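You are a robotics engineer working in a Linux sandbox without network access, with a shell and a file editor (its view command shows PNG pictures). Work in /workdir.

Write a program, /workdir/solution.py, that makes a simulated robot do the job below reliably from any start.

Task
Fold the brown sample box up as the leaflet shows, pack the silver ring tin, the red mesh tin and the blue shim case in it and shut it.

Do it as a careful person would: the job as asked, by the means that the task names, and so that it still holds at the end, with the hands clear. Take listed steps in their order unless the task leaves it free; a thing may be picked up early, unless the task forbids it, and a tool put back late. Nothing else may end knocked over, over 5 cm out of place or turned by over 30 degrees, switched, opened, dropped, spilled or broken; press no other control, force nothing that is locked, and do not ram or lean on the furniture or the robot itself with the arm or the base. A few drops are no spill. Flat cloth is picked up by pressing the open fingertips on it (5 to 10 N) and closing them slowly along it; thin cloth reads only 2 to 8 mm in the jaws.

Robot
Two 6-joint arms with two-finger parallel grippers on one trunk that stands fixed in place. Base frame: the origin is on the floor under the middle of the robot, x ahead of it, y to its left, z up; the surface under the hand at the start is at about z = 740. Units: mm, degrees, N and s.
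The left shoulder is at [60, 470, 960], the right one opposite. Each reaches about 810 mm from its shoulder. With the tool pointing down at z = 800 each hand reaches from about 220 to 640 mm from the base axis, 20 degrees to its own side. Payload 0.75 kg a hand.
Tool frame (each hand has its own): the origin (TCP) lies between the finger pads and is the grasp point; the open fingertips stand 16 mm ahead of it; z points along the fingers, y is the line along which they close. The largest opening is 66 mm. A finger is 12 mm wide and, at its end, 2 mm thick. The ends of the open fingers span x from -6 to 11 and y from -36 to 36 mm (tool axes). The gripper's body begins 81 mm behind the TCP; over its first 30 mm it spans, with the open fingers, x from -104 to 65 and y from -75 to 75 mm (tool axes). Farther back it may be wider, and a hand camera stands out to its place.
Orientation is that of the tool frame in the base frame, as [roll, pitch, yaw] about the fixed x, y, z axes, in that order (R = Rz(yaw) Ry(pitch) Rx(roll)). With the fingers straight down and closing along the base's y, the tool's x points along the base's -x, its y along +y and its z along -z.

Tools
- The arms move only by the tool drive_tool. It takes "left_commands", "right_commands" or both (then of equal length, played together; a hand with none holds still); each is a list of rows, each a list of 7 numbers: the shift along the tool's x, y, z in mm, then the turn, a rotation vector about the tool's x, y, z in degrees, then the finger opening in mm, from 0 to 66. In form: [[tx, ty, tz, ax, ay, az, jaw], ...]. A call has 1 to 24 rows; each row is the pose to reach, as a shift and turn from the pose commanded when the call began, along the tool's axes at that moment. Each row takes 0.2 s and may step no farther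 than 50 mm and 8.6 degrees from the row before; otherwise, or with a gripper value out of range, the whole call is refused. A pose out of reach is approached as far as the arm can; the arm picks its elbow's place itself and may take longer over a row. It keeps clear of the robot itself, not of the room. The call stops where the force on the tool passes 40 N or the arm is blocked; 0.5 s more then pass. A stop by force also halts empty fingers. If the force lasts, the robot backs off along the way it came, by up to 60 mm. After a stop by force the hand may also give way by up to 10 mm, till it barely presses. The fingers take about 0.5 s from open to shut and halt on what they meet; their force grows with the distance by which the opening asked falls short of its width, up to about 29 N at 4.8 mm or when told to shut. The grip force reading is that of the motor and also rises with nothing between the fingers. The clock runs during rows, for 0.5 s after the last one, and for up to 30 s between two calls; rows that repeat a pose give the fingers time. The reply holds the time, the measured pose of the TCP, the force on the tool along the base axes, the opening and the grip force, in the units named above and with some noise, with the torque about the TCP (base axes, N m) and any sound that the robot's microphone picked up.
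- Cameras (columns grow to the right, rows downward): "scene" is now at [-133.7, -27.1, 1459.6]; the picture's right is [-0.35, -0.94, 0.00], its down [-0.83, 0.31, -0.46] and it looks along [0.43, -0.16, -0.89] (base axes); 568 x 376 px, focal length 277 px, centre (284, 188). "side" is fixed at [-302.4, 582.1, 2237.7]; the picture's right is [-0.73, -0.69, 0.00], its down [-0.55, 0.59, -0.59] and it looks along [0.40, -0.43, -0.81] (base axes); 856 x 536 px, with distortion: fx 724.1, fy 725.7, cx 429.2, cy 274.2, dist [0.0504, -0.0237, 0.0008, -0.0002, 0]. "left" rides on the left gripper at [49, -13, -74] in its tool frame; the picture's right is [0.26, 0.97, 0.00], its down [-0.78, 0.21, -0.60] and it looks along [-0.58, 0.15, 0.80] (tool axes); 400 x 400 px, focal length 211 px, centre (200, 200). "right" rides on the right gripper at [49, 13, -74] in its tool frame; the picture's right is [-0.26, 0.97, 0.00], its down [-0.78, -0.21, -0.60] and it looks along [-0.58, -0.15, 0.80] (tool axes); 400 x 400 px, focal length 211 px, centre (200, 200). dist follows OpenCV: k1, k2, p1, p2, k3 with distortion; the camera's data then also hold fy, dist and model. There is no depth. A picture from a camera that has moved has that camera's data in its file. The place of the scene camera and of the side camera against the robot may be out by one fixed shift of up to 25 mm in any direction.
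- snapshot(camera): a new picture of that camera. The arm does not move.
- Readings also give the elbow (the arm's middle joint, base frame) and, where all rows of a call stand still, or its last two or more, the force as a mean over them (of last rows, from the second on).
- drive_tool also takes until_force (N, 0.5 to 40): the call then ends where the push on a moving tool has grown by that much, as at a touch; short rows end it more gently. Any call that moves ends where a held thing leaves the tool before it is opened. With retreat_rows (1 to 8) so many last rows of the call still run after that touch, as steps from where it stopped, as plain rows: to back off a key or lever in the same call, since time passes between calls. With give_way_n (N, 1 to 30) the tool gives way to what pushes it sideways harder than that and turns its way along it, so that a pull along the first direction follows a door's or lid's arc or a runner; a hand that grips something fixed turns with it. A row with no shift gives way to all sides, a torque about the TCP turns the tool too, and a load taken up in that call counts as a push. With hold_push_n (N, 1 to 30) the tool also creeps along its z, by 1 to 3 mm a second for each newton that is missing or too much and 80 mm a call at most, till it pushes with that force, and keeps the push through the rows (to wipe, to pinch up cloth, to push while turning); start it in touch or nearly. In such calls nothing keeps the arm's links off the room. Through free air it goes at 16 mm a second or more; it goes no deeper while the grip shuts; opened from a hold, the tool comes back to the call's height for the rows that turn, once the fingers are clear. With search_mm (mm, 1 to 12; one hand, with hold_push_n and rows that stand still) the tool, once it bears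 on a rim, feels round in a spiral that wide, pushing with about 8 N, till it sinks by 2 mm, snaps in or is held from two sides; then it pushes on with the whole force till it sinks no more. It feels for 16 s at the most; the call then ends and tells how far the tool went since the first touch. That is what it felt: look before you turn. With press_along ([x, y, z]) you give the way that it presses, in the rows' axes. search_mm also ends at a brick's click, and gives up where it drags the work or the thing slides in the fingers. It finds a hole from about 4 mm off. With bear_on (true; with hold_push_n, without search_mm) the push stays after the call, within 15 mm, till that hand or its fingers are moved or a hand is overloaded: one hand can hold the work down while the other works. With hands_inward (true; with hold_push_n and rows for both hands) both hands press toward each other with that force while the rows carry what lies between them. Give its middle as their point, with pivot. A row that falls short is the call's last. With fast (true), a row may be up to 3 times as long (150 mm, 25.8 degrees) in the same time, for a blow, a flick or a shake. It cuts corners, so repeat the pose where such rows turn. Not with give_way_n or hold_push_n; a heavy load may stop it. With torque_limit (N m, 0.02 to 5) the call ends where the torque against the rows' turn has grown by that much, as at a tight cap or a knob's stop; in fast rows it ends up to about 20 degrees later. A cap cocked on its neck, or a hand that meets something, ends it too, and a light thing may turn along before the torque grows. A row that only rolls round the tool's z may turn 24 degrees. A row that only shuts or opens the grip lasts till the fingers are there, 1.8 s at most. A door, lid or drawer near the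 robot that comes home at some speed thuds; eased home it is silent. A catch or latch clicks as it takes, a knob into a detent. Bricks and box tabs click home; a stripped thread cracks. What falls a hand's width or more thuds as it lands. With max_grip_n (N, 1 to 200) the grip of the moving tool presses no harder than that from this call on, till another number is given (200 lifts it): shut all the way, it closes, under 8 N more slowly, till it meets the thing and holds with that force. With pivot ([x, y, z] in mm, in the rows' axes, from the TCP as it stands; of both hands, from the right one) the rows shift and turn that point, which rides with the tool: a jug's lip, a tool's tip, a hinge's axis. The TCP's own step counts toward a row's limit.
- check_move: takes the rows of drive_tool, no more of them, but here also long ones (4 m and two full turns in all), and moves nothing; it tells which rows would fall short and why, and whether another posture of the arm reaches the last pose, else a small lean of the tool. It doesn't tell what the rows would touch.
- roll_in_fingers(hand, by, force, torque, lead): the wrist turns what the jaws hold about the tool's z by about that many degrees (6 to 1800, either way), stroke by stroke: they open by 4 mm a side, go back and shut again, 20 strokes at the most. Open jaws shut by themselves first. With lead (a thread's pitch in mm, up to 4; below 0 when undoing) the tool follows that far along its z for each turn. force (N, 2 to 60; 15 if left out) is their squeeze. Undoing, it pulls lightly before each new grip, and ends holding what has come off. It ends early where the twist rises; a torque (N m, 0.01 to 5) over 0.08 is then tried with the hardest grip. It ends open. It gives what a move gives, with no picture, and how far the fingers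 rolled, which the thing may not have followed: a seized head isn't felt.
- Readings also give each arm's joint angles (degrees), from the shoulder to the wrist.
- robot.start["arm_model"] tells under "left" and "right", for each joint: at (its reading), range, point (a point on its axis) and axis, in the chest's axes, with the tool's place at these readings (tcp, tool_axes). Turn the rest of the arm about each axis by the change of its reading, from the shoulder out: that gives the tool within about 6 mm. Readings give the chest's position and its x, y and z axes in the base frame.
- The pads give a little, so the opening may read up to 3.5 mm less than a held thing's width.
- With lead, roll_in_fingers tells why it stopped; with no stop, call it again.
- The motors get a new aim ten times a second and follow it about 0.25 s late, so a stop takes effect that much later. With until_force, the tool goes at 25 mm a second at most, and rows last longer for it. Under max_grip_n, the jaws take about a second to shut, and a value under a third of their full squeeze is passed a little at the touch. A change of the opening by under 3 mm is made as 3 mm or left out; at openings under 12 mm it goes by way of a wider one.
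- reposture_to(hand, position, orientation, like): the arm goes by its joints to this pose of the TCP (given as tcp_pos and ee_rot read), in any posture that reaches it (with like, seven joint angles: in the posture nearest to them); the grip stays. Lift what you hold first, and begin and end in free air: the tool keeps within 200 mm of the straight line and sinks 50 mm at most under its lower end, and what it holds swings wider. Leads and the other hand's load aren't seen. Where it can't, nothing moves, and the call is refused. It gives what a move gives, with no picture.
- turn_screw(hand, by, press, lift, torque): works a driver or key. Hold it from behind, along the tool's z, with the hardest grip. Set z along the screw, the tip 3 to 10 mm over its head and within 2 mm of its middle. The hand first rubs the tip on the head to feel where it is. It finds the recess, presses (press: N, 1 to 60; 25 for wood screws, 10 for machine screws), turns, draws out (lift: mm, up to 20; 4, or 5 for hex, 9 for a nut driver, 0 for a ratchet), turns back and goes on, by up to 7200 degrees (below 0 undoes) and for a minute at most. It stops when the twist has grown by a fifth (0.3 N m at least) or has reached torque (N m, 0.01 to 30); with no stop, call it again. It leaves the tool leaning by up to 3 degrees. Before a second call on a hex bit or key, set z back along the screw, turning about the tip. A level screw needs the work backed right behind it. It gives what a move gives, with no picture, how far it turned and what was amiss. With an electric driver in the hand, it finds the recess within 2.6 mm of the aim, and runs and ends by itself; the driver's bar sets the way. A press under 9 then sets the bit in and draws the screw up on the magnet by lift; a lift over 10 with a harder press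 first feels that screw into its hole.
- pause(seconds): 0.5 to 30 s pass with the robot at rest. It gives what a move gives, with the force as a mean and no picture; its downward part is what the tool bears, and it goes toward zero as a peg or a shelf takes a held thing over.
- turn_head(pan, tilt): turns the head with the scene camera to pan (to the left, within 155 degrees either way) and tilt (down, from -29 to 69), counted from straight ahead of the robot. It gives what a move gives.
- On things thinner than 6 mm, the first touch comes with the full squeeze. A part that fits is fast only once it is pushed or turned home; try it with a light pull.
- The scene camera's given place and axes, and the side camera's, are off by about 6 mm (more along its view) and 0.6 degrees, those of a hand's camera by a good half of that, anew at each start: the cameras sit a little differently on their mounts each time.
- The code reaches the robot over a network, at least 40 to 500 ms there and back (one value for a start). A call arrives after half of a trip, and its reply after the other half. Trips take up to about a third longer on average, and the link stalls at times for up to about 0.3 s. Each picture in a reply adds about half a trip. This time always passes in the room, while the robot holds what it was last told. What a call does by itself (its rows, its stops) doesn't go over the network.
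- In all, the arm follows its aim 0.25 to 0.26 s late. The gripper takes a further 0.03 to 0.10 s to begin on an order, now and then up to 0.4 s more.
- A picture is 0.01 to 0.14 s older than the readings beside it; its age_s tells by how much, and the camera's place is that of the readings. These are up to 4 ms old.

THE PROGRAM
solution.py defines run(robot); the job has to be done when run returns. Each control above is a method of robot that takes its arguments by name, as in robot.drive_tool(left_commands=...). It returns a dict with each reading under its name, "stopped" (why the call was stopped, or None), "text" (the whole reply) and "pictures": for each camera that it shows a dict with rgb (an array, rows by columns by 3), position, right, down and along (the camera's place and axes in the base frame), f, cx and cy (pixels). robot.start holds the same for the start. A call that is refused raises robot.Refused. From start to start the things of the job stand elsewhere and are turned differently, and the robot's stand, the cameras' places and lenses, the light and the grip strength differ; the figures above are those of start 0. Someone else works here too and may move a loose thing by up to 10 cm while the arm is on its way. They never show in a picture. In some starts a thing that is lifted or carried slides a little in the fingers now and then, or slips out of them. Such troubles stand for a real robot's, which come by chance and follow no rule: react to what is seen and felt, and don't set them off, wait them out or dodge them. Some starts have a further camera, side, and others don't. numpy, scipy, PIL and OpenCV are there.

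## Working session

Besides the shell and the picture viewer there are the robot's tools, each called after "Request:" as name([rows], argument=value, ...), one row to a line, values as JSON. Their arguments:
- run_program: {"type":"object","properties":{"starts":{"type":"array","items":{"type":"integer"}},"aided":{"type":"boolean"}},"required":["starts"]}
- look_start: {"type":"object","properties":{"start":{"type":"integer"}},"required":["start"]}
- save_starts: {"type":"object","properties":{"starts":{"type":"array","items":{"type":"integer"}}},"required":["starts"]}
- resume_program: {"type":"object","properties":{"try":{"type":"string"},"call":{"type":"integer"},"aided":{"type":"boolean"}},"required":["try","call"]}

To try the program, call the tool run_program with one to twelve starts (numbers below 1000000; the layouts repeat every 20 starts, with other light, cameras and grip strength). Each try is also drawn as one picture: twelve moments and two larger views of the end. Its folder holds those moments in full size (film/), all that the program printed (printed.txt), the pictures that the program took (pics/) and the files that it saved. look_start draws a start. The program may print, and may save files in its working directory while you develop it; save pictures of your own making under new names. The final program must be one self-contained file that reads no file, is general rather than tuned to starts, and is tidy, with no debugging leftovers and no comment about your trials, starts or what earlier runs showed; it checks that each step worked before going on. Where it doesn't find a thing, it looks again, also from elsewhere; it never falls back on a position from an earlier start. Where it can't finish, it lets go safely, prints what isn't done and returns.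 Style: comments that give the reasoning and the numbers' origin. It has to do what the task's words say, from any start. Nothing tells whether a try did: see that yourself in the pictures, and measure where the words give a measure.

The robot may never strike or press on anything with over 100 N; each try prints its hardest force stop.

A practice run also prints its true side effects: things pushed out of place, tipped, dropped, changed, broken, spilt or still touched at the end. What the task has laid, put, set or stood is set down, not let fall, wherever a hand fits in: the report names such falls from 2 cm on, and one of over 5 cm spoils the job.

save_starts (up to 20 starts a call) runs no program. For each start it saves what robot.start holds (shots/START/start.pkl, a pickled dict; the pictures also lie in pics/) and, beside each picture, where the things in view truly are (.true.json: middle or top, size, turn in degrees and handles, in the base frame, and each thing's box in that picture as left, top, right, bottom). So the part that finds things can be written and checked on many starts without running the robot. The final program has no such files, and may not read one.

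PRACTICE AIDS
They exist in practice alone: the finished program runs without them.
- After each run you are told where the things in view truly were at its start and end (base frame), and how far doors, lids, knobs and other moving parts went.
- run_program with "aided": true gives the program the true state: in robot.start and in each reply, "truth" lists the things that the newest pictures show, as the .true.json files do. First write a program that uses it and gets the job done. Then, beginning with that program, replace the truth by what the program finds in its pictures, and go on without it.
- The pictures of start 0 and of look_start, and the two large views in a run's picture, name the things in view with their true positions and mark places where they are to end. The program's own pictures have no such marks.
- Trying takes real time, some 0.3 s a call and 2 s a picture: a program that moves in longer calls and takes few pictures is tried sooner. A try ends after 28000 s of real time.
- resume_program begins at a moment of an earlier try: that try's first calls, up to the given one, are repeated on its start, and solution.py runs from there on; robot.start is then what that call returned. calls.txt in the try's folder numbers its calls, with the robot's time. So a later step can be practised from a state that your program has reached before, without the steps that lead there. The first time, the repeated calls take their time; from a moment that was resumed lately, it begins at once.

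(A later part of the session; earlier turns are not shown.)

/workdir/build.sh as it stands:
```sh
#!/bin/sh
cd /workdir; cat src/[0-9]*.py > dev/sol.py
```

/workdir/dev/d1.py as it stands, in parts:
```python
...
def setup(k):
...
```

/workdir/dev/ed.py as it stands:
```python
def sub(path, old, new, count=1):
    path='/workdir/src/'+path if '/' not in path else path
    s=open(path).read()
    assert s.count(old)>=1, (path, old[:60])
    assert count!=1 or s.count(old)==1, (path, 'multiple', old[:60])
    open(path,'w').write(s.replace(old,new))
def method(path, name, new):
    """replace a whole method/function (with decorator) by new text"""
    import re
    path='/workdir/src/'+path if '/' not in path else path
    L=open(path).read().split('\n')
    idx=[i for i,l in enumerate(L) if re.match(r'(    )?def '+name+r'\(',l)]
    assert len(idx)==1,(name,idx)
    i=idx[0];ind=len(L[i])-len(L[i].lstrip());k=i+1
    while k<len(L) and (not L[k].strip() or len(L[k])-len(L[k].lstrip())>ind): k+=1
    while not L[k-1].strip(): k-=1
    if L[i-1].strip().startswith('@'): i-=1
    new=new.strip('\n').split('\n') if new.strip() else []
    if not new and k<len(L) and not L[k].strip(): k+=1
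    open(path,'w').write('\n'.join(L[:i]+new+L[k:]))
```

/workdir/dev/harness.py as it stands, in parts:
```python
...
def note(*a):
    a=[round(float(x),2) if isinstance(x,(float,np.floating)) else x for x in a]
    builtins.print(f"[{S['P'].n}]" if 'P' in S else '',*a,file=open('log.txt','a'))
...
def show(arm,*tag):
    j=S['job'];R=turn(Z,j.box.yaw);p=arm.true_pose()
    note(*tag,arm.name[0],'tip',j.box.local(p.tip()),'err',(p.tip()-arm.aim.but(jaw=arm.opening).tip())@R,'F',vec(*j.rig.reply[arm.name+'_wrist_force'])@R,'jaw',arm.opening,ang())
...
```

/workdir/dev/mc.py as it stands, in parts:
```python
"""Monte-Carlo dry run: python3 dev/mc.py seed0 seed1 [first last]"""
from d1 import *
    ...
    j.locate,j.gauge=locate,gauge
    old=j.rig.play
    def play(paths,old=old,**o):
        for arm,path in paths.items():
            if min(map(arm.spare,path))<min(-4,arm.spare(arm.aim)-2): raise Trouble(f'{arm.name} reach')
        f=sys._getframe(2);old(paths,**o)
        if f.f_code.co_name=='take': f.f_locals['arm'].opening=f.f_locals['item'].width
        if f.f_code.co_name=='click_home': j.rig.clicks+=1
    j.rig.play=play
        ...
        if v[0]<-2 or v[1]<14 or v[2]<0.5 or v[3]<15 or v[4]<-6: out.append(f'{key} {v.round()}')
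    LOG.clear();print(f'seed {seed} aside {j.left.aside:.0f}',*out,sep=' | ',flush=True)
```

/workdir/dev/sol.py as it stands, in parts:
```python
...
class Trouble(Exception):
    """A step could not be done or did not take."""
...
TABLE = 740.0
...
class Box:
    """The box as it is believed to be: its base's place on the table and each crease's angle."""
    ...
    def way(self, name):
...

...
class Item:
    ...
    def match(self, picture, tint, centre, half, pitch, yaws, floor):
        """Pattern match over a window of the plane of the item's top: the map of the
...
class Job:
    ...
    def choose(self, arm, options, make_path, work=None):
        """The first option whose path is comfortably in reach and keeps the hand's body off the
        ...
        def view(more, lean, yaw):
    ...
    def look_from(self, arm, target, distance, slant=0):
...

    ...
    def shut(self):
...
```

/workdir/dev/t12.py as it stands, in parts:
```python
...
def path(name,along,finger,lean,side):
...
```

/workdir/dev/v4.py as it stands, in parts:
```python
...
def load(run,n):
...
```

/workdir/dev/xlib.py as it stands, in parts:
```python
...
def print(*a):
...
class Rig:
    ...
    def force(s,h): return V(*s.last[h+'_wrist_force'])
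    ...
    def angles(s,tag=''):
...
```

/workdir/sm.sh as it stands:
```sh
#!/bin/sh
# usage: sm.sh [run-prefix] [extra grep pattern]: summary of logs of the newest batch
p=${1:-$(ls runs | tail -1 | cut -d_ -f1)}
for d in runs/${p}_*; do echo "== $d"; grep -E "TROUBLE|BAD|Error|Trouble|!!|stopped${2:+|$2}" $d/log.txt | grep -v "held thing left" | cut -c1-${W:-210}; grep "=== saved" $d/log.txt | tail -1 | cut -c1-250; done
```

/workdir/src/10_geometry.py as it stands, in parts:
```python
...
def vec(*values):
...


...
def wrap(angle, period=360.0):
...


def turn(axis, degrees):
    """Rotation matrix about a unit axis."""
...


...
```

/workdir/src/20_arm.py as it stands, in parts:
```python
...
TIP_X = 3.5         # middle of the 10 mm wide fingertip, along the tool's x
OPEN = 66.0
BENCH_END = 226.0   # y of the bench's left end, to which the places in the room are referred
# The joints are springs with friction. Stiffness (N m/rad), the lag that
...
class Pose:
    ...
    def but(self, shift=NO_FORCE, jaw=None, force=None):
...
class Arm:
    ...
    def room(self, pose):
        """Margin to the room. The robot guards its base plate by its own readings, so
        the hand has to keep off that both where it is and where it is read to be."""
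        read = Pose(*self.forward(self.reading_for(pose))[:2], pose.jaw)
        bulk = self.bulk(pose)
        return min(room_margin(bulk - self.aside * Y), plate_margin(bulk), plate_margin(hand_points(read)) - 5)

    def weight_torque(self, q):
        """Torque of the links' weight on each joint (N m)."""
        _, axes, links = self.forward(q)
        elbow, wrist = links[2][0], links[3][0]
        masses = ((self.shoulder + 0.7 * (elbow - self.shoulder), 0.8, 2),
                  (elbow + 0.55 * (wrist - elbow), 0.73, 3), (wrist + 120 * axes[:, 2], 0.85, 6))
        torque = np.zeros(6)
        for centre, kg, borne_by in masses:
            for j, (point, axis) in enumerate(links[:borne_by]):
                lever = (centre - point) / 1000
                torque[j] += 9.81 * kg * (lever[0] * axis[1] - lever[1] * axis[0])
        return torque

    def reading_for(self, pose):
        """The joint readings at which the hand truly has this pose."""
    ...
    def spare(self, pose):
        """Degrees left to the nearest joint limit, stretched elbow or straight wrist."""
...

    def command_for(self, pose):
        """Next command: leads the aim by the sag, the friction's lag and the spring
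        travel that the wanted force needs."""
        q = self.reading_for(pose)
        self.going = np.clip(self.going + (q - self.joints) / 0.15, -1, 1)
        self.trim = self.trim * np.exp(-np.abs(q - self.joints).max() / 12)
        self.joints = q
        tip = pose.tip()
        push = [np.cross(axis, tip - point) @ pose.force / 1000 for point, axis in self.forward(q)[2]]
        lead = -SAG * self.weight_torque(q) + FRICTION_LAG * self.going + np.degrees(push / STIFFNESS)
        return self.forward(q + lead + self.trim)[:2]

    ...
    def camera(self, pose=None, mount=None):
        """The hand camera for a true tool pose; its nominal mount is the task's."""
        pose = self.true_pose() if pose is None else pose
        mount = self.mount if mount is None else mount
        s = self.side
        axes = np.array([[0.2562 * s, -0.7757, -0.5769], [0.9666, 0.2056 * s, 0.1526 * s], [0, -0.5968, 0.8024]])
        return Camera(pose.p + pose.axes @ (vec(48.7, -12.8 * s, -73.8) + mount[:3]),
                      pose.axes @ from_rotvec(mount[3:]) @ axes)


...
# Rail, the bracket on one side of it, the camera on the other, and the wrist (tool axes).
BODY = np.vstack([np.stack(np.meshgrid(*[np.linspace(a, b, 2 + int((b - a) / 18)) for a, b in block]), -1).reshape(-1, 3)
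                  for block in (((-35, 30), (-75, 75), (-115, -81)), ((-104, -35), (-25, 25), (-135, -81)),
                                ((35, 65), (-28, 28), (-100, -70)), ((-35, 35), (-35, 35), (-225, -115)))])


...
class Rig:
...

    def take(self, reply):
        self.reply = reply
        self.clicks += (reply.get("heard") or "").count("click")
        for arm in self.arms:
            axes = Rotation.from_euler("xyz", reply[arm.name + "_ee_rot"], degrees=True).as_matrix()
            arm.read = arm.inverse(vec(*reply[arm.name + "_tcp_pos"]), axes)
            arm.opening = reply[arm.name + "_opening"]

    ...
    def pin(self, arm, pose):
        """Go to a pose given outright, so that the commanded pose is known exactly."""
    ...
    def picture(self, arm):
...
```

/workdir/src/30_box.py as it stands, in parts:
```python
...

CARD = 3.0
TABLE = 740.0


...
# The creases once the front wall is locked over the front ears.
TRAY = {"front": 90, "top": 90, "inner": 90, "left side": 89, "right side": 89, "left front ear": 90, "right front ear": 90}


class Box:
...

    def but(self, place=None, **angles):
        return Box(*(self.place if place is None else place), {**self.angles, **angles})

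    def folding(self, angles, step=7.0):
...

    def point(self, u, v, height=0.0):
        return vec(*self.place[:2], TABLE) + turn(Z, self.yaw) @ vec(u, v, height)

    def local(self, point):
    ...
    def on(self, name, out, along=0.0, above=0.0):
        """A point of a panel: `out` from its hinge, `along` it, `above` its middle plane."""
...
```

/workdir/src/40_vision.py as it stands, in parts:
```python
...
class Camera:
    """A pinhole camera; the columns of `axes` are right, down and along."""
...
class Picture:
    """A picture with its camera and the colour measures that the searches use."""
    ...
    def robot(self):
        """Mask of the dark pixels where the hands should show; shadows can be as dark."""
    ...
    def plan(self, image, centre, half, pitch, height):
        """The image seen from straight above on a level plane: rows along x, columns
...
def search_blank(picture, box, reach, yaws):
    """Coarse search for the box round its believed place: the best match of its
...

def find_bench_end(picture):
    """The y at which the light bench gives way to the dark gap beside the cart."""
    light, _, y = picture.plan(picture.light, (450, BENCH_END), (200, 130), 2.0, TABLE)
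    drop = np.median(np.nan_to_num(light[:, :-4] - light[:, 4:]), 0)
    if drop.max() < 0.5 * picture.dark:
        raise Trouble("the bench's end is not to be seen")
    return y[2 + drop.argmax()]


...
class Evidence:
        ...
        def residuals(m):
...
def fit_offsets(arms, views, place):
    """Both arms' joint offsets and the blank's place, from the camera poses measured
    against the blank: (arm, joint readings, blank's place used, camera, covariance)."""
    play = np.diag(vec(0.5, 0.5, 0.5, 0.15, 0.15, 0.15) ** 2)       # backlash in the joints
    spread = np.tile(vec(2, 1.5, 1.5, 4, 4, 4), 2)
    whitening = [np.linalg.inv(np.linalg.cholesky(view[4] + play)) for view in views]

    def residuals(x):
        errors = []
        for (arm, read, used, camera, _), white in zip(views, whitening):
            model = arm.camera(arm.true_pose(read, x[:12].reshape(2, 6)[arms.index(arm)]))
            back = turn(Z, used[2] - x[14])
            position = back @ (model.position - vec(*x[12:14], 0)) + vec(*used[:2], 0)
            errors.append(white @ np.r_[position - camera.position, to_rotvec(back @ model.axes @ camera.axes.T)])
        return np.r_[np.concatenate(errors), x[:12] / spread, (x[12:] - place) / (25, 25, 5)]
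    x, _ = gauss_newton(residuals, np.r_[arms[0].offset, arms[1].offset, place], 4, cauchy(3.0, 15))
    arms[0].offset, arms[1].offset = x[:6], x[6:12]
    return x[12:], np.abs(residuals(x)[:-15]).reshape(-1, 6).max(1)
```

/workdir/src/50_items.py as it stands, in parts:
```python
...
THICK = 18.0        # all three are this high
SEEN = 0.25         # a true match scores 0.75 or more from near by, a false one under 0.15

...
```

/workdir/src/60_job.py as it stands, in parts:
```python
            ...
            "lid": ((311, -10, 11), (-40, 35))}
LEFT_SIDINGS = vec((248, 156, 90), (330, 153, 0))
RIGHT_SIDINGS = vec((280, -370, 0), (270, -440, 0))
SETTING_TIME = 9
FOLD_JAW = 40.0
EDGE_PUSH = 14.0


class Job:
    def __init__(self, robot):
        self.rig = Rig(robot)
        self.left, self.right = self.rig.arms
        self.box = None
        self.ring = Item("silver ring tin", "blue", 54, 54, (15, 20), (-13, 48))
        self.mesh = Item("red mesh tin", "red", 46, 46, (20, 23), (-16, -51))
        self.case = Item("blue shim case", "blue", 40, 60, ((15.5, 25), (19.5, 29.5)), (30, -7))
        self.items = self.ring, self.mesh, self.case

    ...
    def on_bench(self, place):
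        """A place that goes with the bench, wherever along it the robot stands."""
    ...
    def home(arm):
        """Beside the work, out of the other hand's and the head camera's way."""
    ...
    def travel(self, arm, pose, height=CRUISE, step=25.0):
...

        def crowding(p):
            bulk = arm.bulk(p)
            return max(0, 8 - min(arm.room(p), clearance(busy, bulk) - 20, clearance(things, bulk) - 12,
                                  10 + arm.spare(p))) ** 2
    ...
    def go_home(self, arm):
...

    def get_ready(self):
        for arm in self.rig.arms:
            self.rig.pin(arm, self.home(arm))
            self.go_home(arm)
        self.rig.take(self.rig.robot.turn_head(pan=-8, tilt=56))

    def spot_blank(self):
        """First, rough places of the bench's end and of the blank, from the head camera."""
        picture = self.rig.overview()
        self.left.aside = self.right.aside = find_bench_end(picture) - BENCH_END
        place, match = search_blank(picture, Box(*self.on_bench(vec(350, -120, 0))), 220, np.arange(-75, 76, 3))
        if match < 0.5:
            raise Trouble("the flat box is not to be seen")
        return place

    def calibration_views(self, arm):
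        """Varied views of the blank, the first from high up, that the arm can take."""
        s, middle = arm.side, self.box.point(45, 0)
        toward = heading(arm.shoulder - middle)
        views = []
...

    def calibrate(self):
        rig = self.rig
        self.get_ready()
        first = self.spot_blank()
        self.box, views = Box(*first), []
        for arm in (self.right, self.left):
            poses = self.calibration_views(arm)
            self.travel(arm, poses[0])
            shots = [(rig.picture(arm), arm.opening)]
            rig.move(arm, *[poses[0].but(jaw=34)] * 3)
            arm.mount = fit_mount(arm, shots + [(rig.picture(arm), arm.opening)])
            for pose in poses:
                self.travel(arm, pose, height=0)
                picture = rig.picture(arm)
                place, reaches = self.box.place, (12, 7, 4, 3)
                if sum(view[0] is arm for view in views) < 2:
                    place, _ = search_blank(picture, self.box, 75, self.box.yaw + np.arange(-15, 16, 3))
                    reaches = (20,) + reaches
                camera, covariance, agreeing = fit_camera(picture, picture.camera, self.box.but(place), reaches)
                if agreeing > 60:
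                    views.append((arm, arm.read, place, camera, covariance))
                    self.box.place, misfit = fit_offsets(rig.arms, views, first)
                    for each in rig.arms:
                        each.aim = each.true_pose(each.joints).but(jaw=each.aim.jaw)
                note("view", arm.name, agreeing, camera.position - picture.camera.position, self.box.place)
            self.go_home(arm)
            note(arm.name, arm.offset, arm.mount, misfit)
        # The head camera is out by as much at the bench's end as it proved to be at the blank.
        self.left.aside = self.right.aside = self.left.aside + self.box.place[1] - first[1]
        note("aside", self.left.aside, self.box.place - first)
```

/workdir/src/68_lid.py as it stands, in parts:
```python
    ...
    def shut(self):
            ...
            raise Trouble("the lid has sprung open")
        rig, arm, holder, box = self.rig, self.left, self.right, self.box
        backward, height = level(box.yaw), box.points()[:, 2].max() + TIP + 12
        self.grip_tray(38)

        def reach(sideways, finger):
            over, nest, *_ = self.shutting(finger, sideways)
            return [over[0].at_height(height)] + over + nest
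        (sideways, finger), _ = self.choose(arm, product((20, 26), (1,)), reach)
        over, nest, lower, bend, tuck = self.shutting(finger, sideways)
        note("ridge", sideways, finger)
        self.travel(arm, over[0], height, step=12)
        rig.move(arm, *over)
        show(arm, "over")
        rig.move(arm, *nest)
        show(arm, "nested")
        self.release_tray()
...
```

Request:
run_program(starts=[35,36,38], aided=true)

```text
start 35: the program ran to its end; ended at 1498 s after 498 calls; force stops 0; side effects: none; picture: runs/066_start35/film.png
truly, at the start (base frame, mm): brown sample box middle [394.0, -175.0, 741.0], turned -110.0 degrees; silver ring tin middle [281.0, 9.0, 749.0], turned -98.0 degrees; brown sample box inside top [395.0, -175.0, 743.0], turned -110.0 degrees; red mesh tin middle [260.0, -428.0, 749.0], turned -96.0 degrees; blue shim case middle [504.0, 41.0, 749.0], turned -83.0 degrees; brown sample box left front ear middle [344.0, -37.0, 741.0], turned to -0.0 degrees (shut 90.0, open 0.0); brown sample box inner wall middle [262.0, -127.0, 741.0], turned to 0.0 degrees (shut 90.0, open 0.0); brown sample box wall top middle [285.0, -135.0, 741.0], turned to -0.0 degrees (shut 90.0, open 0.0); brown sample box front wall middle [308.0, -144.0, 741.0], turned to -0.0 degrees (shut 90.0, open 0.0); brown sample box left side middle [432.0, -68.0, 741.0], turned to 0.0 degrees (shut 90.0, open 0.0); brown sample box right front ear middle [268.0, -250.0, 741.0], turned to -0.0 degrees (shut 90.0, open 0.0); brown sample box left back ear middle [516.0, -99.0, 741.0], turned to 0.0 degrees (shut 90.0, open 0.0); brown sample box right back ear middle [440.0, -311.0, 741.0], turned to 0.0 degrees (shut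 90.0, open 0.0); brown sample box right side middle [355.0, -281.0, 741.0], turned to 0.0 degrees (shut 90.0, open 0.0); brown sample box back wall middle [479.0, -205.0, 741.0], turned to -0.0 degrees (shut 90.0, open 0.0); brown sample box right lid wing middle [527.0, -332.0, 741.0], turned to 0.0 degrees (shut 90.0, open 0.0)
truly, at the end (base frame, mm): brown sample box middle [309.0, -43.0, 741.0], turned -79.0 degrees; silver ring tin middle [287.0, 2.0, 752.0], turned -129.0 degrees; brown sample box inside top [311.0, -43.0, 743.0], turned -79.0 degrees; red mesh tin middle [301.0, -101.0, 752.0], turned -52.0 degrees; blue shim case middle [340.0, -42.0, 752.0], turned -80.0 degrees; brown sample box left side middle [293.0, 47.0, 763.0], turned to 89.6 degrees (shut 90.0, open 0.0); brown sample box left lid wing middle [298.0, 43.0, 767.0], turned to 92.6 degrees (shut 90.0, open 0.0); brown sample box right side middle [326.0, -133.0, 763.0], turned to 89.7 degrees (shut 90.0, open 0.0); brown sample box right lid wing middle [330.0, -126.0, 767.0], turned to 94.8 degrees (shut 90.0, open 0.0); brown sample box left back ear middle [362.0, 35.0, 763.0], turned to 89.3 degrees (shut 90.0, open 0.0); brown sample box right front ear middle [256.0, -118.0, 763.0], turned to 89.5 degrees (shut 90.0, open 0.0); brown sample box left front ear middle [233.0, 9.0, 763.0], turned to 89.5 degrees (shut 90.0, open 0.0); brown sample box right back ear middle [387.0, -97.0, 763.0], turned to 89.3 degrees (shut 90.0, open 0.0); brown sample box wall top middle [244.0, -55.0, 785.0], turned to 88.1 degrees (shut 90.0, open 0.0); brown sample box lid middle [316.0, -42.0, 783.0], turned to 94.2 degrees (shut 90.0, open 0.0); brown sample box front wall middle [241.0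, -56.0, 763.0], turned to 89.3 degrees (shut 90.0, open 0.0)
truly, parts that move: brown sample box left front ear turns from 90 (shut) to 0 (open) degrees: -0 at the start, -31.3 to 142.4 on the way, 89.5 at the end; brown sample box inner wall turns from 90 (shut) to 0 (open) degrees: 0 at the start, 0 to 109.8 on the way, 91 at the end; brown sample box wall top turns from 90 (shut) to 0 (open) degrees: -0 at the start, -0.1 to 97.9 on the way, 88.1 at the end; brown sample box front wall turns from 90 (shut) to 0 (open) degrees: -0 at the start, -0.1 to 91.5 on the way, 89.3 at the end; brown sample box left side turns from 90 (shut) to 0 (open) degrees: 0 at the start, 0 to 147.3 on the way, 89.6 at the end; brown sample box right front ear turns from 90 (shut) to 0 (open) degrees: -0 at the start, -26.1 to 138.9 on the way, 89.5 at the end; brown sample box left back ear turns from 90 (shut) to 0 (open) degrees: 0 at the start, -31.3 to 137.3 on the way, 89.3 at the end; brown sample box right back ear turns from 90 (shut) to 0 (open) degrees: 0 at the start, -26 to 143.4 on the way, 89.3 at the end

start 36: the program ran to its end; ended at 1486 s after 490 calls; force stops 0; side effects: none; picture: runs/066_start36/film.png
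truly, at the start (base frame, mm): brown sample box middle [366.0, -154.0, 741.0], turned -95.0 degrees; silver ring tin middle [317.0, 134.0, 749.0], turned -72.0 degrees; brown sample box inside top [368.0, -154.0, 743.0], turned -95.0 degrees; red mesh tin middle [253.0, -381.0, 749.0], turned -65.0 degrees; blue shim case middle [476.0, 77.0, 749.0], turned -56.0 degrees; sample box leaflet middle [600.0, -517.0, 873.0], turned -98.0 degrees; brown sample box left front ear middle [283.0, -34.0, 741.0], turned to -0.0 degrees (shut 90.0, open 0.0); brown sample box left side middle [376.0, -41.0, 741.0], turned to 0.0 degrees (shut 90.0, open 0.0); brown sample box right back ear middle [446.0, -274.0, 741.0], turned to 0.0 degrees (shut 90.0, open 0.0); brown sample box right side middle [357.0, -267.0, 741.0], turned to 0.0 degrees (shut 90.0, open 0.0); brown sample box right lid wing middle [536.0, -272.0, 741.0], turned to 0.0 degrees (shut 90.0, open 0.0); brown sample box front wall middle [276.0, -146.0, 741.0], turned to -0.0 degrees (shut 90.0, open 0.0); brown sample box wall top middle [251.0, -144.0, 741.0], turned to -0.0 degrees (shut 90.0, open 0.0); brown sample box inner wall middle [227.0, -142.0, 741.0], turned to 0.0 degrees (shut 90.0, open 0.0); brown sample box left back ear middle [465.0, -49.0, 741.0], turned to 0.0 degrees (shut 90.0, open 0.0); brown sample box right front ear middle [264.0, -259.0, 741.0], turned to -0.0 degrees (shut 90.0, open 0.0)
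truly, at the end (base frame, mm): brown sample box middle [307.0, -5.0, 741.0], turned -79.0 degrees; silver ring tin middle [284.0, 42.0, 752.0], turned -133.0 degrees; brown sample box inside top [309.0, -5.0, 743.0], turned -79.0 degrees; red mesh tin middle [302.0, -56.0, 752.0], turned -36.0 degrees; blue shim case middle [336.0, -3.0, 752.0], turned -79.0 degrees; brown sample box left side middle [290.0, 85.0, 763.0], turned to 89.6 degrees (shut 90.0, open 0.0); brown sample box left lid wing middle [296.0, 81.0, 767.0], turned to 90.9 degrees (shut 90.0, open 0.0); brown sample box left back ear middle [359.0, 73.0, 763.0], turned to 89.3 degrees (shut 90.0, open 0.0); brown sample box left front ear middle [230.0, 46.0, 763.0], turned to 89.5 degrees (shut 90.0, open 0.0); brown sample box lid middle [314.0, -4.0, 783.0], turned to 94.0 degrees (shut 90.0, open 0.0); brown sample box right side middle [324.0, -95.0, 763.0], turned to 89.5 degrees (shut 90.0, open 0.0); brown sample box back wall middle [376.0, 8.0, 763.0], turned to 87.1 degrees (shut 90.0, open 0.0); brown sample box right lid wing middle [328.0, -89.0, 767.0], turned to 91.9 degrees (shut 90.0, open 0.0); brown sample box wall top middle [242.0, -17.0, 785.0], turned to 86.1 degrees (shut 90.0, open 0.0); brown sample box right front ear middle [254.0, -81.0, 763.0], turned to 89.5 degrees (shut 90.0, open 0.0); brown sample box lid flap middle [250.0, -16.0, 765.0], turned to 85.5 degrees (shut 90.0, open 0.0)
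truly, parts that move: brown sample box left front ear turns from 90 (shut) to 0 (open) degrees: -0 at the start, -32.2 to 143.4 on the way, 89.5 at the end; brown sample box left side turns from 90 (shut) to 0 (open) degrees: 0 at the start, 0 to 147.5 on the way, 89.6 at the end; brown sample box right back ear turns from 90 (shut) to 0 (open) degrees: 0 at the start, -38.9 to 141 on the way, 89.3 at the end; brown sample box right side turns from 90 (shut) to 0 (open) degrees: 0 at the start, 0 to 149.1 on the way, 89.5 at the end; brown sample box right lid wing turns from 90 (shut) to 0 (open) degrees: 0 at the start, 0 to 155.5 on the way, 91.9 at the end; brown sample box front wall turns from 90 (shut) to 0 (open) degrees: -0 at the start, -0.1 to 90.7 on the way, 89.3 at the end; brown sample box wall top turns from 90 (shut) to 0 (open) degrees: -0 at the start, -0.1 to 97.8 on the way, 86.1 at the end; brown sample box inner wall turns from 90 (shut) to 0 (open) degrees: 0 at the start, 0 to 110 on the way, 92.9 at the end

start 38: the program ran to its end; ended at 1520 s after 510 calls; force stops 0; side effects: none; picture: runs/066_start38/film.png
truly, at the start (base frame, mm): brown sample box middle [285.0, -132.0, 741.0], turned -68.0 degrees; silver ring tin middle [285.0, 70.0, 749.0], turned -78.0 degrees; brown sample box inside top [287.0, -131.0, 743.0], turned -68.0 degrees; red mesh tin middle [289.0, -380.0, 749.0], turned -95.0 degrees; blue shim case middle [450.0, 107.0, 749.0], turned -94.0 degrees; brown sample box left back ear middle [327.0, 6.0, 741.0], turned to 0.0 degrees (shut 90.0, open 0.0); brown sample box left lid wing middle [413.0, 30.0, 741.0], turned to 0.0 degrees (shut 90.0, open 0.0); sample box leaflet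 middle [593.0, -499.0, 873.0], turned -98.0 degrees; brown sample box left side middle [243.0, -27.0, 741.0], turned to 0.0 degrees (shut 90.0, open 0.0); brown sample box back wall middle [369.0, -98.0, 741.0], turned to -0.0 degrees (shut 90.0, open 0.0); brown sample box lid middle [449.0, -66.0, 741.0], turned to -0.0 degrees (shut 90.0, open 0.0); brown sample box right side middle [327.0, -237.0, 741.0], turned to 0.0 degrees (shut 90.0, open 0.0); brown sample box lid flap middle [524.0, -36.0, 741.0], turned to 0.0 degrees (shut 90.0, open 0.0); brown sample box right back ear middle [411.0, -203.0, 741.0], turned to 0.0 degrees (shut 90.0, open 0.0); brown sample box right front ear middle [241.0, -271.0, 741.0], turned to -0.0 degrees (shut 90.0, open 0.0); brown sample box left front ear middle [157.0, -61.0, 741.0], turned to -0.0 degrees (shut 90.0, open 0.0)
truly, at the end (base frame, mm): brown sample box middle [306.0, -8.0, 741.0], turned -80.0 degrees; silver ring tin middle [284.0, 39.0, 752.0], turned -48.0 degrees; brown sample box inside top [308.0, -8.0, 743.0], turned -80.0 degrees; red mesh tin middle [299.0, -62.0, 752.0], turned -65.0 degrees; blue shim case middle [336.0, -8.0, 752.0], turned -80.0 degrees; brown sample box left side middle [291.0, 82.0, 763.0], turned to 89.7 degrees (shut 90.0, open 0.0); brown sample box left lid wing middle [297.0, 76.0, 765.0], turned to 99.0 degrees (shut 90.0, open 0.0); brown sample box left back ear middle [360.0, 69.0, 763.0], turned to 89.8 degrees (shut 90.0, open 0.0); brown sample box left front ear middle [231.0, 44.0, 763.0], turned to 89.5 degrees (shut 90.0, open 0.0); brown sample box lid middle [313.0, -7.0, 781.0], turned to 95.2 degrees (shut 90.0, open 0.0); brown sample box right side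 middle [322.0, -99.0, 763.0], turned to 89.6 degrees (shut 90.0, open 0.0); brown sample box right lid wing middle [325.0, -92.0, 765.0], turned to 96.7 degrees (shut 90.0, open 0.0); brown sample box right front ear middle [252.0, -83.0, 763.0], turned to 89.5 degrees (shut 90.0, open 0.0); brown sample box wall top middle [241.0, -19.0, 785.0], turned to 88.7 degrees (shut 90.0, open 0.0); brown sample box back wall middle [375.0, 3.0, 763.0], turned to 87.7 degrees (shut 90.0, open 0.0); brown sample box inner wall middle [245.0, -19.0, 764.0], turned to 90.4 degrees (shut 90.0, open 0.0)
truly, parts that move: brown sample box left back ear turns from 90 (shut) to 0 (open) degrees: 0 at the start, -35.5 to 139.8 on the way, 89.8 at the end; brown sample box left lid wing turns from 90 (shut) to 0 (open) degrees: 0 at the start, 0 to 167 on the way, 99 at the end; brown sample box left side turns from 90 (shut) to 0 (open) degrees: 0 at the start, 0 to 148.3 on the way, 89.7 at the end; brown sample box back wall turns from 90 (shut) to 0 (open) degrees: -0 at the start, -0.7 to 90.6 on the way, 87.7 at the end; brown sample box lid turns from 90 (shut) to 0 (open) degrees: -0 at the start, -2.4 to 95.2 on the way, 95.2 at the end; brown sample box right side turns from 90 (shut) to 0 (open) degrees: 0 at the start, 0 to 148.4 on the way, 89.6 at the end; brown sample box lid flap turns from 90 (shut) to 0 (open) degrees: 0 at the start, 0 to 110.1 on the way, 84.4 at the end; brown sample box right back ear turns from 90 (shut) to 0 (open) degrees: 0 at the start, -36.2 to 141.1 on the way, 89.4 at the end
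```

```bash
cd /workdir && ./sm.sh 066; ls backup; diff -rq src backup/src_066
```

```text
== runs/066_start35
[305]   !! drive_tool ['heard: click, click']
[498] === saved s17 call 498 t 1498.2 T[309, -43, 741] 11 t0 back=87? flap=85? front=89 inner=91? lbe=89 lfe=90 ls=90 lw=93 lid=94 rbe=89 rfe=90 rs=90 rw=95 top=88
== runs/066_start36
[299]   !! drive_tool ['heard: click, click']
[490] === saved s17 call 490 t 1485.9 T[307, -5, 741] 11 t0 back=87 flap=86 front=89? inner=93? lbe=89 lfe=90 ls=90 lw=91 lid=94 rbe=89? rfe=90 rs=90 rw=92 top=86
== runs/066_start38
[314]   !! drive_tool ['heard: click, click']
[510] === saved s17 call 510 t 1520.3 T[306, -8, 741] 10 t0 back=88 flap=84? front=89? inner=90 lbe=90 lfe=90 ls=90 lw=99 lid=95 rbe=89? rfe=90 rs=90 rw=97 top=89
src_056
src_058
src_062
src_064
src_066
```

View /workdir/runs/066_start38/film.png

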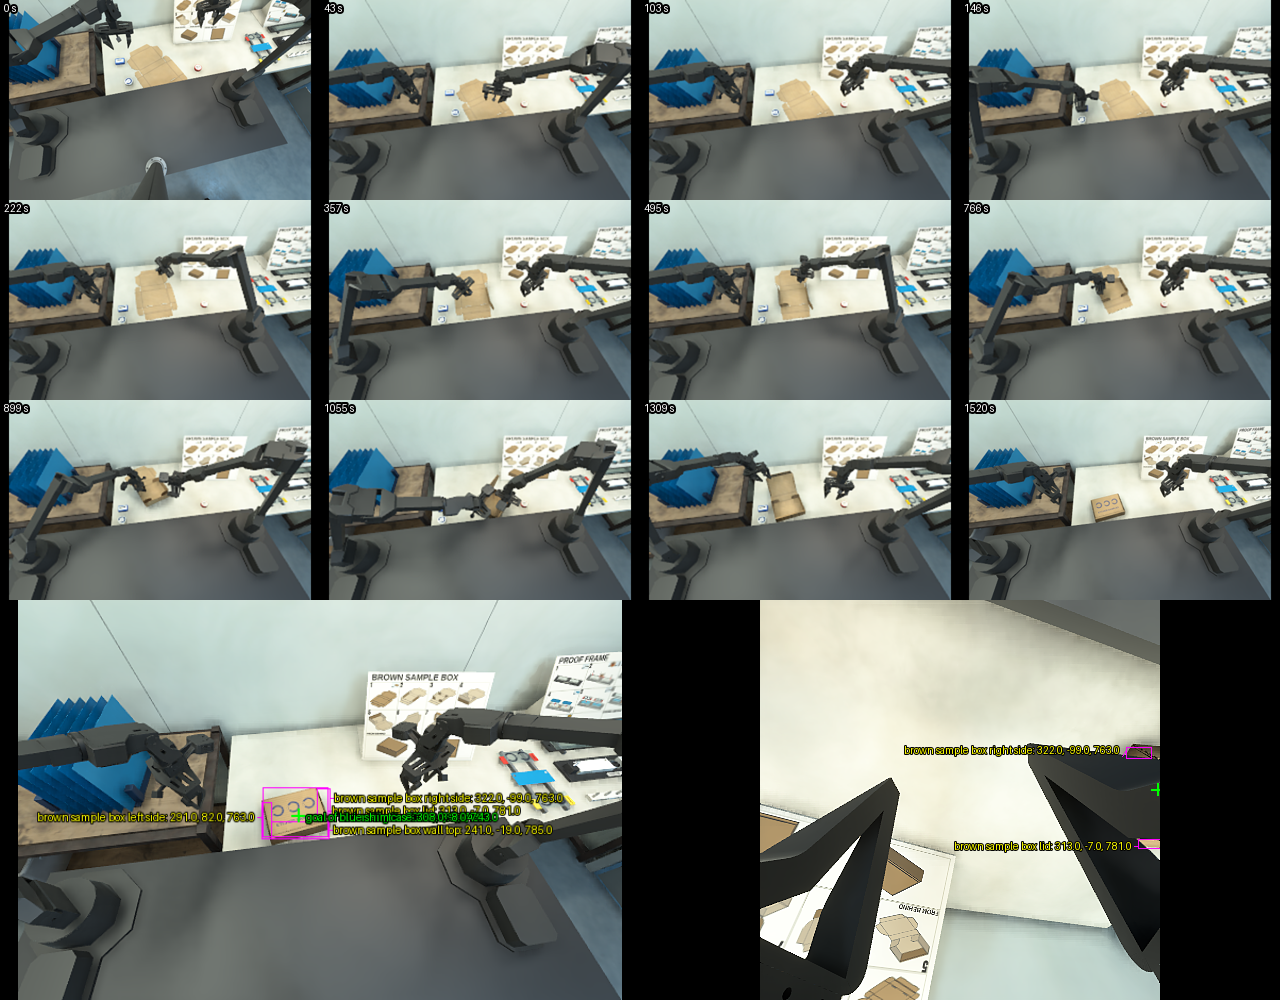

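```bash
cd /workdir && python3 - <<'E'
import sys; sys.path.insert(0,'dev')
from ed import *
sub('dev/mc.py',"        f=sys._getframe(2);old(paths,**o)\n        if f.f_code.co_name=='take': f.f_locals['arm'].opening=f.f_locals['item'].width\n",
"        f=sys._getframe(2);old(paths,**o);H[0]+=sum(p.p.sum()+p.axes[0].sum()+p.force.sum()+p.jaw for path in paths.values() for p in path)\n        if f.f_code.co_name=='take' or (f.f_code.co_name=='carry' and f.f_locals['arm'].aim.jaw==0): f.f_locals['arm'].opening=f.f_locals['item'].width\n")
sub('dev/mc.py',"    old=j.rig.play\n","    old=j.rig.play;H=[0.0]\n")
sub('dev/mc.py',"print(f'seed {seed} aside {j.left.aside:.0f}'","print(f'seed {seed} aside {j.left.aside:.0f} sum {H[0]:.2f}'")
E
(python3 dev/mc.py 0 2 > /tmp/b1.txt 2>&1 & python3 dev/mc.py 15 17 > /tmp/b2.txt 2>&1; wait); cat /tmp/b1.txt /tmp/b2.txt | cut -c1-300
cat > dev/strip.py <<'E'
"""src -> standalone solution file"""
import re,glob,sys
L=''.join(open(f).read() for f in sorted(glob.glob('/workdir/src/[0-9]*.py'))).split('\n')
dev=re.compile(r'\s*(import sys$|note\(|show\(|debug\(|save\(|if .*: note\(|true = truth_angles|if S\.get)|.*# dev$')
open(sys.argv[1],'w').write('\n'.join(l for l in L if not dev.match(l)))
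E
python3 dev/strip.py /workdir/backup/standalone_066.py && python3 -c "
import ast;ast.parse(open('/workdir/backup/standalone_066.py').read())" && grep -nE "note|show\(|debug|truth|sys\b" backup/standalone_066.py; wc backup/standalone_066.py
```

```text
seed 0 aside 49 sum 4874802.42
seed 1 aside 3 sum 5261897.68
seed 15 aside -56 sum 4617191.13 | FAIL shutting the lid: the left hand has no room to work ['shut', 'choose'] [307.2 -61.    8.1]
seed 16 aside 3 sum 4813772.52 | fold_wing>fold_tab:right wing>drag>travel r [ 27.  69.  70. 114.  -8.]
  2039  13046 107549 backup/standalone_066.py
```

```bash
cd /workdir && cat > /tmp/doc1.py <<'E'
import sys; sys.path.insert(0,'/workdir/dev')
from ed import *
import re
def doc(path,name,text):
    """insert or replace the docstring of a def"""
    p='/workdir/src/'+path;L=open(p).read().split('\n')
    idx=[i for i,l in enumerate(L) if re.match(r'(    )?(def|class) '+name+r'[(:]',l)];assert len(idx)==1,(name,idx)
    i=idx[0];ind=' '*(len(L[i])-len(L[i].lstrip())+4)
    while not L[i].endswith(':'): i+=1
    k=i+1
    if L[k].strip().startswith('"""'):
        while not (L[k].rstrip().endswith('"""') and (k>i+1 or L[k].count('"""')==2)): k+=1
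        k+=1
    import textwrap
    new=[]
    paras=text.strip().split('\n\n')
    paras[0]='"""'+paras[0];paras[-1]+='"""'
    for n,para in enumerate(paras):
        new+=['']*(n>0)+textwrap.wrap(' '.join(para.split()),108,initial_indent=ind,subsequent_indent=ind,break_on_hyphens=False)
    open(p,'w').write('\n'.join(L[:i+1]+new+L[k:]))
E
cat > /tmp/e1.py <<'E'
exec(open('/tmp/doc1.py').read())
f='10_geometry.py'
sub(f,'import re\n','''"""Fold the flat sample box as its leaflet shows, pack the three things in it and shut it.

The arms know their own pose only to some millimetres and degrees, and the card is 3 mm thick. So the
program first calibrates both arms and their cameras on the flat blank, whose outline is known. From
then on it keeps a model of the box (its place and the angle of each crease), plans the hands' paths
from that model, and corrects it from a hand's picture after each fold. There is no force sensor, but
the joints are springs: a force is made by leading the command beyond the contact.

The leaflet's order: side walls up, four ears in, front wall up and rolled over its ears until the
tabs click, back wall, wings and flap, lid shut. Units are mm, degrees, N and s.
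"""

import re
''')
doc(f,'wrap','The angle brought within half a period of zero.')
doc(f,'heading',"Direction of a vector's first two components.")

f='20_arm.py'
sub(f,"OPEN = 66.0\n","OPEN = 66.0         # the largest opening\n")
doc(f,'but','A copy that is shifted, or has another opening or force.')
doc(f,'inverse','Joint angles for a pose, elbow up; the three wrist axes meet in one point.')
doc(f,'weight_torque',"Torque of the links' weight on each joint (N m); the masses are those that explain the sag.")
doc(f,'spare',"""Degrees left to the nearest joint limit, stretched elbow or straight wrist. The bounds lie a
little inside the arm model's ranges, to leave room for the command's lead.""")
doc(f,'true_pose','Where the hand is, by the readings and the calibration.')
doc(f,'command_for',"""Next command: leads the aim by the sag, the friction's lag and the spring travel that the
wanted force needs. The lag changes sides as a joint turns back, and a trim fades within 12 degrees of where it was learnt.""")
doc(f,'between',"""Evenly spaced poses on the straight way to `end`. A row may turn 8.6 degrees; 6.5, and 3 N
more force, leave room for the lead.""")
sub(f,'''        axes = np.array([[0.2562 * s, -0.7757, -0.5769], [0.9666, 0.2056 * s, 0.1526 * s], [0, -0.5968, 0.8024]])
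''','''        axes = vec((0.2562 * s, -0.7757, -0.5769), (0.9666, 0.2056 * s, 0.1526 * s), (0, -0.5968, 0.8024))
''')
sub(f,'''BODY = np.vstack([np.stack(np.meshgrid(*[np.linspace(a, b, 2 + int((b - a) / 18)) for a, b in block]), -1).reshape(-1, 3)
                  for block in (((-35, 30), (-75, 75), (-115, -81)), ((-104, -35), (-25, 25), (-135, -81)),
                                ((35, 65), (-28, 28), (-100, -70)), ((-35, 35), (-35, 35), (-225, -115)))])
''','''BODY = np.array([point for block in (((-35, 30), (-75, 75), (-115, -81)), ((-104, -35), (-25, 25), (-135, -81)),
                                     ((35, 65), (-28, 28), (-100, -70)), ((-35, 35), (-35, 35), (-225, -115)))
                 for point in product(*[np.linspace(a, b, 2 + int((b - a) / 18)) for a, b in block])])
''')
doc(f,'clearance','Least distance of the points from those in the tree; infinite beyond 60 mm.')
doc(f,'room_margin',"""How far these points keep off the higher cart at the bench's left end, the wall, and the corner
where the leaflet leans. The bounds enclose them as the cameras show them, with that end at BENCH_END.""")
sub(f,'''    def take(self, reply):
''','''    def take(self, reply):
        """Keep the readings of a reply, and count the clicks heard."""
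''')
doc(f,'rows',"drive_tool's rows for a path: each counts from the pose commanded when the call begins.")
doc(f,'line','The poses of straight moves through these ones.')
doc(f,'picture',"A hand's picture, with the calibrated camera in place of the one given.")
doc(f,'overview',"The head camera's picture.")
s=open('/workdir/src/20_arm.py').read().rstrip('\n')+'\n\n\n';open('/workdir/src/20_arm.py','w').write(s)

f='30_box.py'
sub(f,"CARD = 3.0\nTABLE = 740.0\n","CARD = 3.0          # the card's thickness\nTABLE = 740.0       # the height of the bench's top\n")
sub(f,'''TRAY = {"front": 90, "top": 90, "inner": 90, "left side": 89, "right side": 89, "left front ear": 90, "right front ear": 90}
''','''TRAY = {"front": 90, "top": 90, "inner": 90, "left side": 89, "right side": 89,
        "left front ear": 90, "right front ear": 90}
''')
sub(f,'''    def but(self, place=None, **angles):
''','''    def but(self, place=None, **angles):
        """A copy at another place, or with other crease angles."""
''')
sub(f,'''    def point(self, u, v, height=0.0):
''','''    def point(self, u, v, height=0.0):
        """A point in the box's own axes, as a point of the room."""
''')
doc(f,'way','The direction in which a panel leaves its hinge.')
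doc(f,'normal',"The direction in which a panel's inner face looks, which is the way it folds.")
doc(f,'hides','Which of the points the box hides from the eye.')

f='40_vision.py'
doc(f,'sample','The image at these pixel places; NaN outside it.')
doc(f,'error',"How far, in pixels, the box's outline lies off the edge points found.")
doc(f,'support','How well the picture bears out this state of the box.')
doc(f,'fit_camera',"""The camera's pose from a box that is known, the edges being sought within each of `reaches`
pixels in turn. Also gives the covariance of that pose and the number of outline points that agree with it to a pixel.""")
doc(f,'fit_offsets',"""Both arms' joint offsets and the blank's place, from the camera poses measured against the
blank: (arm, joint readings, blank's place used, camera, covariance). Constant offsets of a few degrees explain
the difference between read and true poses to about half a millimetre. Gives the place.""")
sub(f,"    return x[12:], np.abs(residuals(x)[:-15]).reshape(-1, 6).max(1)\n","    return x[12:]\n")
sub('60_job.py',"self.box.place, misfit = fit_offsets","self.box.place = fit_offsets")
sub('60_job.py',", arm.mount, misfit)",", arm.mount)")

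f='50_items.py'
sub(f,"SEEN = 0.25         # a true match scores 0.75 or more from near by, a false one under 0.15","SEEN = 0.25         # from near by a band's contrast is 0.75 or more, that of anything else under 0.15")

f='60_job.py'
sub(f,'''LEFT_SIDINGS = vec((248, 156, 90), (330, 153, 0))
RIGHT_SIDINGS = vec((280, -370, 0), (270, -440, 0))
SETTING_TIME = 9
FOLD_JAW = 40.0
EDGE_PUSH = 14.0


class Job:
''','''# Where an item can wait, in reach but outside all that the box and the hands sweep.
LEFT_SIDINGS = vec((248, 156, 90), (330, 153, 0))
RIGHT_SIDINGS = vec((280, -370, 0), (270, -440, 0))
SETTING_TIME = 9            # a crease takes its set within about 8 s of being held
FOLD_JAW = 40.0             # keeps the idle finger off the card while the other one folds
EDGE_PUSH = 14.0            # with a friction of 0.5, enough to lift an edge against its crease (5 N)


class Job:
    """The task's steps, and what is known of the box and the items as they go on."""

''')
sub(f,'''        self.box = None
        self.ring''','''        self.box = None
        # Sizes as measured in the hand pictures. The berths leave room for the fingers beside each
        # item, and for the wings and the flap along the walls.
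        self.ring''')
doc(f,'station','Where the box has to lie for a group of folds.')
doc(f,'go_home','Park the hand. At home its commanded pose is made exact again, if a stop has left it in doubt.')
sub(f,'''        def crowding(p):
            bulk''','''        def crowding(p):
            """Grows as the hand comes within 20 mm of the things or 28 mm of the other hand."""
            bulk''')
doc(f,'get_ready','Take both hands out of the view of the bench.')
doc(f,'calibrate',"""Find the blank and calibrate on it. The camera's mount comes from the fingers at two openings;
each view of the blank then gives the camera's true pose beside the joints' readings.""")
E
python3 /tmp/e1.py && tail -25 src/60_job.py && for f in src/*.py; do echo $f; tail -c 60 $f | od -c | tail -3 | head -2 | cut -c9-; done 2>&1 | grep -A0 -c .
```

```text
            poses = self.calibration_views(arm)
            self.travel(arm, poses[0])
            shots = [(rig.picture(arm), arm.opening)]
            rig.move(arm, *[poses[0].but(jaw=34)] * 3)
            arm.mount = fit_mount(arm, shots + [(rig.picture(arm), arm.opening)])
            for pose in poses:
                self.travel(arm, pose, height=0)
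                picture = rig.picture(arm)
                place, reaches = self.box.place, (12, 7, 4, 3)
                if sum(view[0] is arm for view in views) < 2:
                    place, _ = search_blank(picture, self.box, 75, self.box.yaw + np.arange(-15, 16, 3))
                    reaches = (20,) + reaches
                camera, covariance, agreeing = fit_camera(picture, picture.camera, self.box.but(place), reaches)
                if agreeing > 60:
                    views.append((arm, arm.read, place, camera, covariance))
                    self.box.place = fit_offsets(rig.arms, views, first)
                    for each in rig.arms:
                        each.aim = each.true_pose(each.joints).but(jaw=each.aim.jaw)
                note("view", arm.name, agreeing, camera.position - picture.camera.position, self.box.place)
            self.go_home(arm)
            note(arm.name, arm.offset, arm.mount)
        # The head camera is out by as much at the bench's end as it proved to be at the blank.
        self.left.aside = self.right.aside = self.left.aside + self.box.place[1] - first[1]
        note("aside", self.left.aside, self.box.place - first)

33
```

```bash
cd /workdir && cat > /tmp/e2.py <<'E'
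exec(open('/tmp/doc1.py').read())
f='40_vision.py'
method(f,'find_bench_end','''
def find_bench_end(picture):
    """The y at which the light bench gives way to the dark gap beside the cart; None if it does not show."""
    light, _, y = picture.plan(picture.light, (450, BENCH_END), (200, 130), 2.0, TABLE)
    drop = np.median(np.nan_to_num(light[:, :-4] - light[:, 4:]), 0)
    return y[2 + drop.argmax()] if drop.max() > 0.5 * picture.dark else None
''')
f='20_arm.py'
method(f,'overview','''
    def overview(self, pan, tilt):
        """The head camera's picture, with the head turned this way."""
        self.take(self.robot.turn_head(pan=pan, tilt=tilt))
        shot = self.robot.snapshot(camera="scene")["pictures"]["scene"]
        axes = np.stack([shot["right"], shot["down"], shot["along"]], 1)
        return Picture(shot["rgb"], Camera(vec(*shot["position"]), axes, (shot["f"], shot["cx"], shot["cy"])))
''')
f='60_job.py'
method(f,'get_ready','''
    def overviews(self):
        """Pictures of the whole work place, the hands being out of the way: from the head, turned
        three ways, and then from each hand."""
        for pan, tilt in ((-8, 56), (10, 48), (-28, 48)):
            yield self.rig.overview(pan, tilt)
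        for arm in self.rig.arms:
            picture = self.look_from(arm, vec(380, -40 + 60 * arm.side, TABLE), 330, 20)
            self.go_home(arm)
            yield picture
''')
method(f,'spot_blank','''
    def spot_blank(self):
        """First, rough places of the bench's end and of the blank. Gives the latter."""
        end = blank = None
        for picture in self.overviews():
            end = end or find_bench_end(picture)
            self.left.aside = self.right.aside = (end or BENCH_END) - BENCH_END
            place, match = search_blank(picture, Box(*self.on_bench(vec(350, -120, 0))), 220, np.arange(-75, 76, 3))
            blank = place if match > 0.5 else blank
            if end and blank is not None:
                return blank
        raise Trouble("the flat box is not to be seen" if end else "the bench's end is not to be seen")
''')
sub(f,'''        rig = self.rig
        self.get_ready()
''','''        rig = self.rig
        for arm in rig.arms:
            rig.pin(arm, self.home(arm))
            self.go_home(arm)
''')
sub(f,'''            self.go_home(arm)
            note(arm.name, arm.offset, arm.mount)
''','''            self.go_home(arm)
            note(arm.name, arm.offset, arm.mount)
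            if sum(view[0] is arm for view in views) < 3:
                raise Trouble(f"the {arm.name} camera has too few good views of the flat box")
''')
sub(f,'''                if sum(view[0] is arm for view in views) < 2:
''','''                # Until the arm is roughly calibrated, the blank may show several centimetres off.
                if sum(view[0] is arm for view in views) < 2:
''')
sub(f,"# The head camera is out by as much","# The first picture is out by as much")
E
python3 /tmp/e2.py && ./build.sh && for d in runs/06[236]_*; do grep " view " $d/log.txt | awk '{n[$3]++; if($4>60) g[$3]++} END{printf "%d/%d %d/%d | ", g["right"],n["right"],g["left"],n["left"]}'; done; echo
cat > /tmp/t1.py <<'E'
import sys;sys.path.insert(0,'/workdir/dev')
from d1 import *
box,arms,items=pickle.load(open('/tmp/mc15.pkl','rb'))
j=setup(15);j.box=box
for a,(o,s) in zip(j.rig.arms,arms): a.offset,a.aside=o,s;a.aim=j.home(a);a.joints=a.read=a.reading_for(a.aim);a.commanded=a.command_for(a.aim)
for i,p in zip(j.items,items): i.place=p
def dbg(o,m,path,f):
    if sys._getframe(2).f_code.co_name!='shut': return
    arm=sys._getframe(1).f_locals['arm'];q=np.array([arm.reading_for(p) for p in path])
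    print('   ',o,round(m),np.min([f(p) for p in path[::-3]+path[:1]],0).round(),q.min(0)[1:].round(),q.max(0)[1:].round(),np.argmin([arm.spare(p) for p in path]),len(path))
sol.debug=dbg
print(box.angles,arms)
try: j.shut()
except Trouble as e: print(e)
E
python3 /tmp/t1.py
```

```text
7/7 7/7 | 7/7 8/8 | 7/7 8/8 | 5/5 8/8 | 5/5 7/7 | 7/7 8/8 | 6/6 7/7 | 7/7 7/7 | 7/7 7/7 | 7/7 7/7 | 7/7 8/8 | 7/7 7/7 | 7/7 7/7 | 7/7 7/7 | 7/7 7/7 | 
{'base': 0, 'front': 90, 'top': 90, 'inner': 90, 'back': np.float64(51.06012181372325), 'lid': 0, 'flap': np.float64(60.85822872106699), 'left side': 89, 'left front ear': 90, 'left back ear': 86.58665471547187, 'left wing': 92.2591242102223, 'right side': 89, 'right front ear': 90, 'right back ear': 85.89051812819193, 'right wing': 98.02757984970002} [(array([-0.7,  0.2, -0.3,  1.1,  1.6, -2.9]), -55.72349209143635), (array([ 0.8, -0.4,  1.2,  1.5, -1.1,  0.4]), -55.72349209143635)]
    (20, 1) -76 [168.  11.  inf 114.] [ 47.  12. -41.  69.  31.] [ 63.  46. -12.  87.  38.] 0 18
    (26, 1) -10 [159.   6.  inf 114.] [ 42.  34. -44.  58.  36.] [ 53.  57. -16.  75.  43.] 0 18
choose shut -7 []
the left hand has no room to work
```

```bash
cd /workdir && python3 - <<'E'
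import sys; sys.path.insert(0,'dev')
from ed import *
sub('68_lid.py','self.choose(arm, product((20, 26), (1,)), reach)','self.choose(arm, product((20, 26, 30), (1,)), reach)')
E
./build.sh; python3 /tmp/t1.py | tail -5 | cut -c1-200; grep -h "ridge\|choose shut\|backstop (" runs/06[236]_start{15,35,19,38}/log.txt 2>/dev/null
```

```text
    (20, 1) -76 [168.  11.  inf 114.] [ 47.  12. -41.  69.  31.] [ 63.  46. -12.  87.  38.] 0 18
    (26, 1) -10 [159.   6.  inf 114.] [ 42.  34. -44.  58.  36.] [ 53.  57. -16.  75.  43.] 0 18
    (30, 1) 20 [152.   4.  inf 114.] [ 39.  44. -48.  52.  40.] [ 50.  63. -20.  69.  47.] 0 18
choose shut 4.441663917190592 [30, 1]
    (35, 15) 62 [ 46.  27.  24. 162.] [46. 81. 45. 57.  6.] [46. 81. 45. 57.  6.] 0 1
[573] choose shut 10.23 [20, 1]
[573] ridge 20 1
[580] backstop (35, 15)
[459] choose shut 6.05 [26, 1]
[459] ridge 26 1
[466] backstop (35, 15)
[466] choose shut 7.14 [26, 1]
[466] ridge 26 1
[473] backstop (35, 15)
[445] ridge 20 1
[452] backstop (35, 15)
[478] choose shut 10.69 [20, 1]
[478] ridge 20 1
[485] backstop (35, 15)
```

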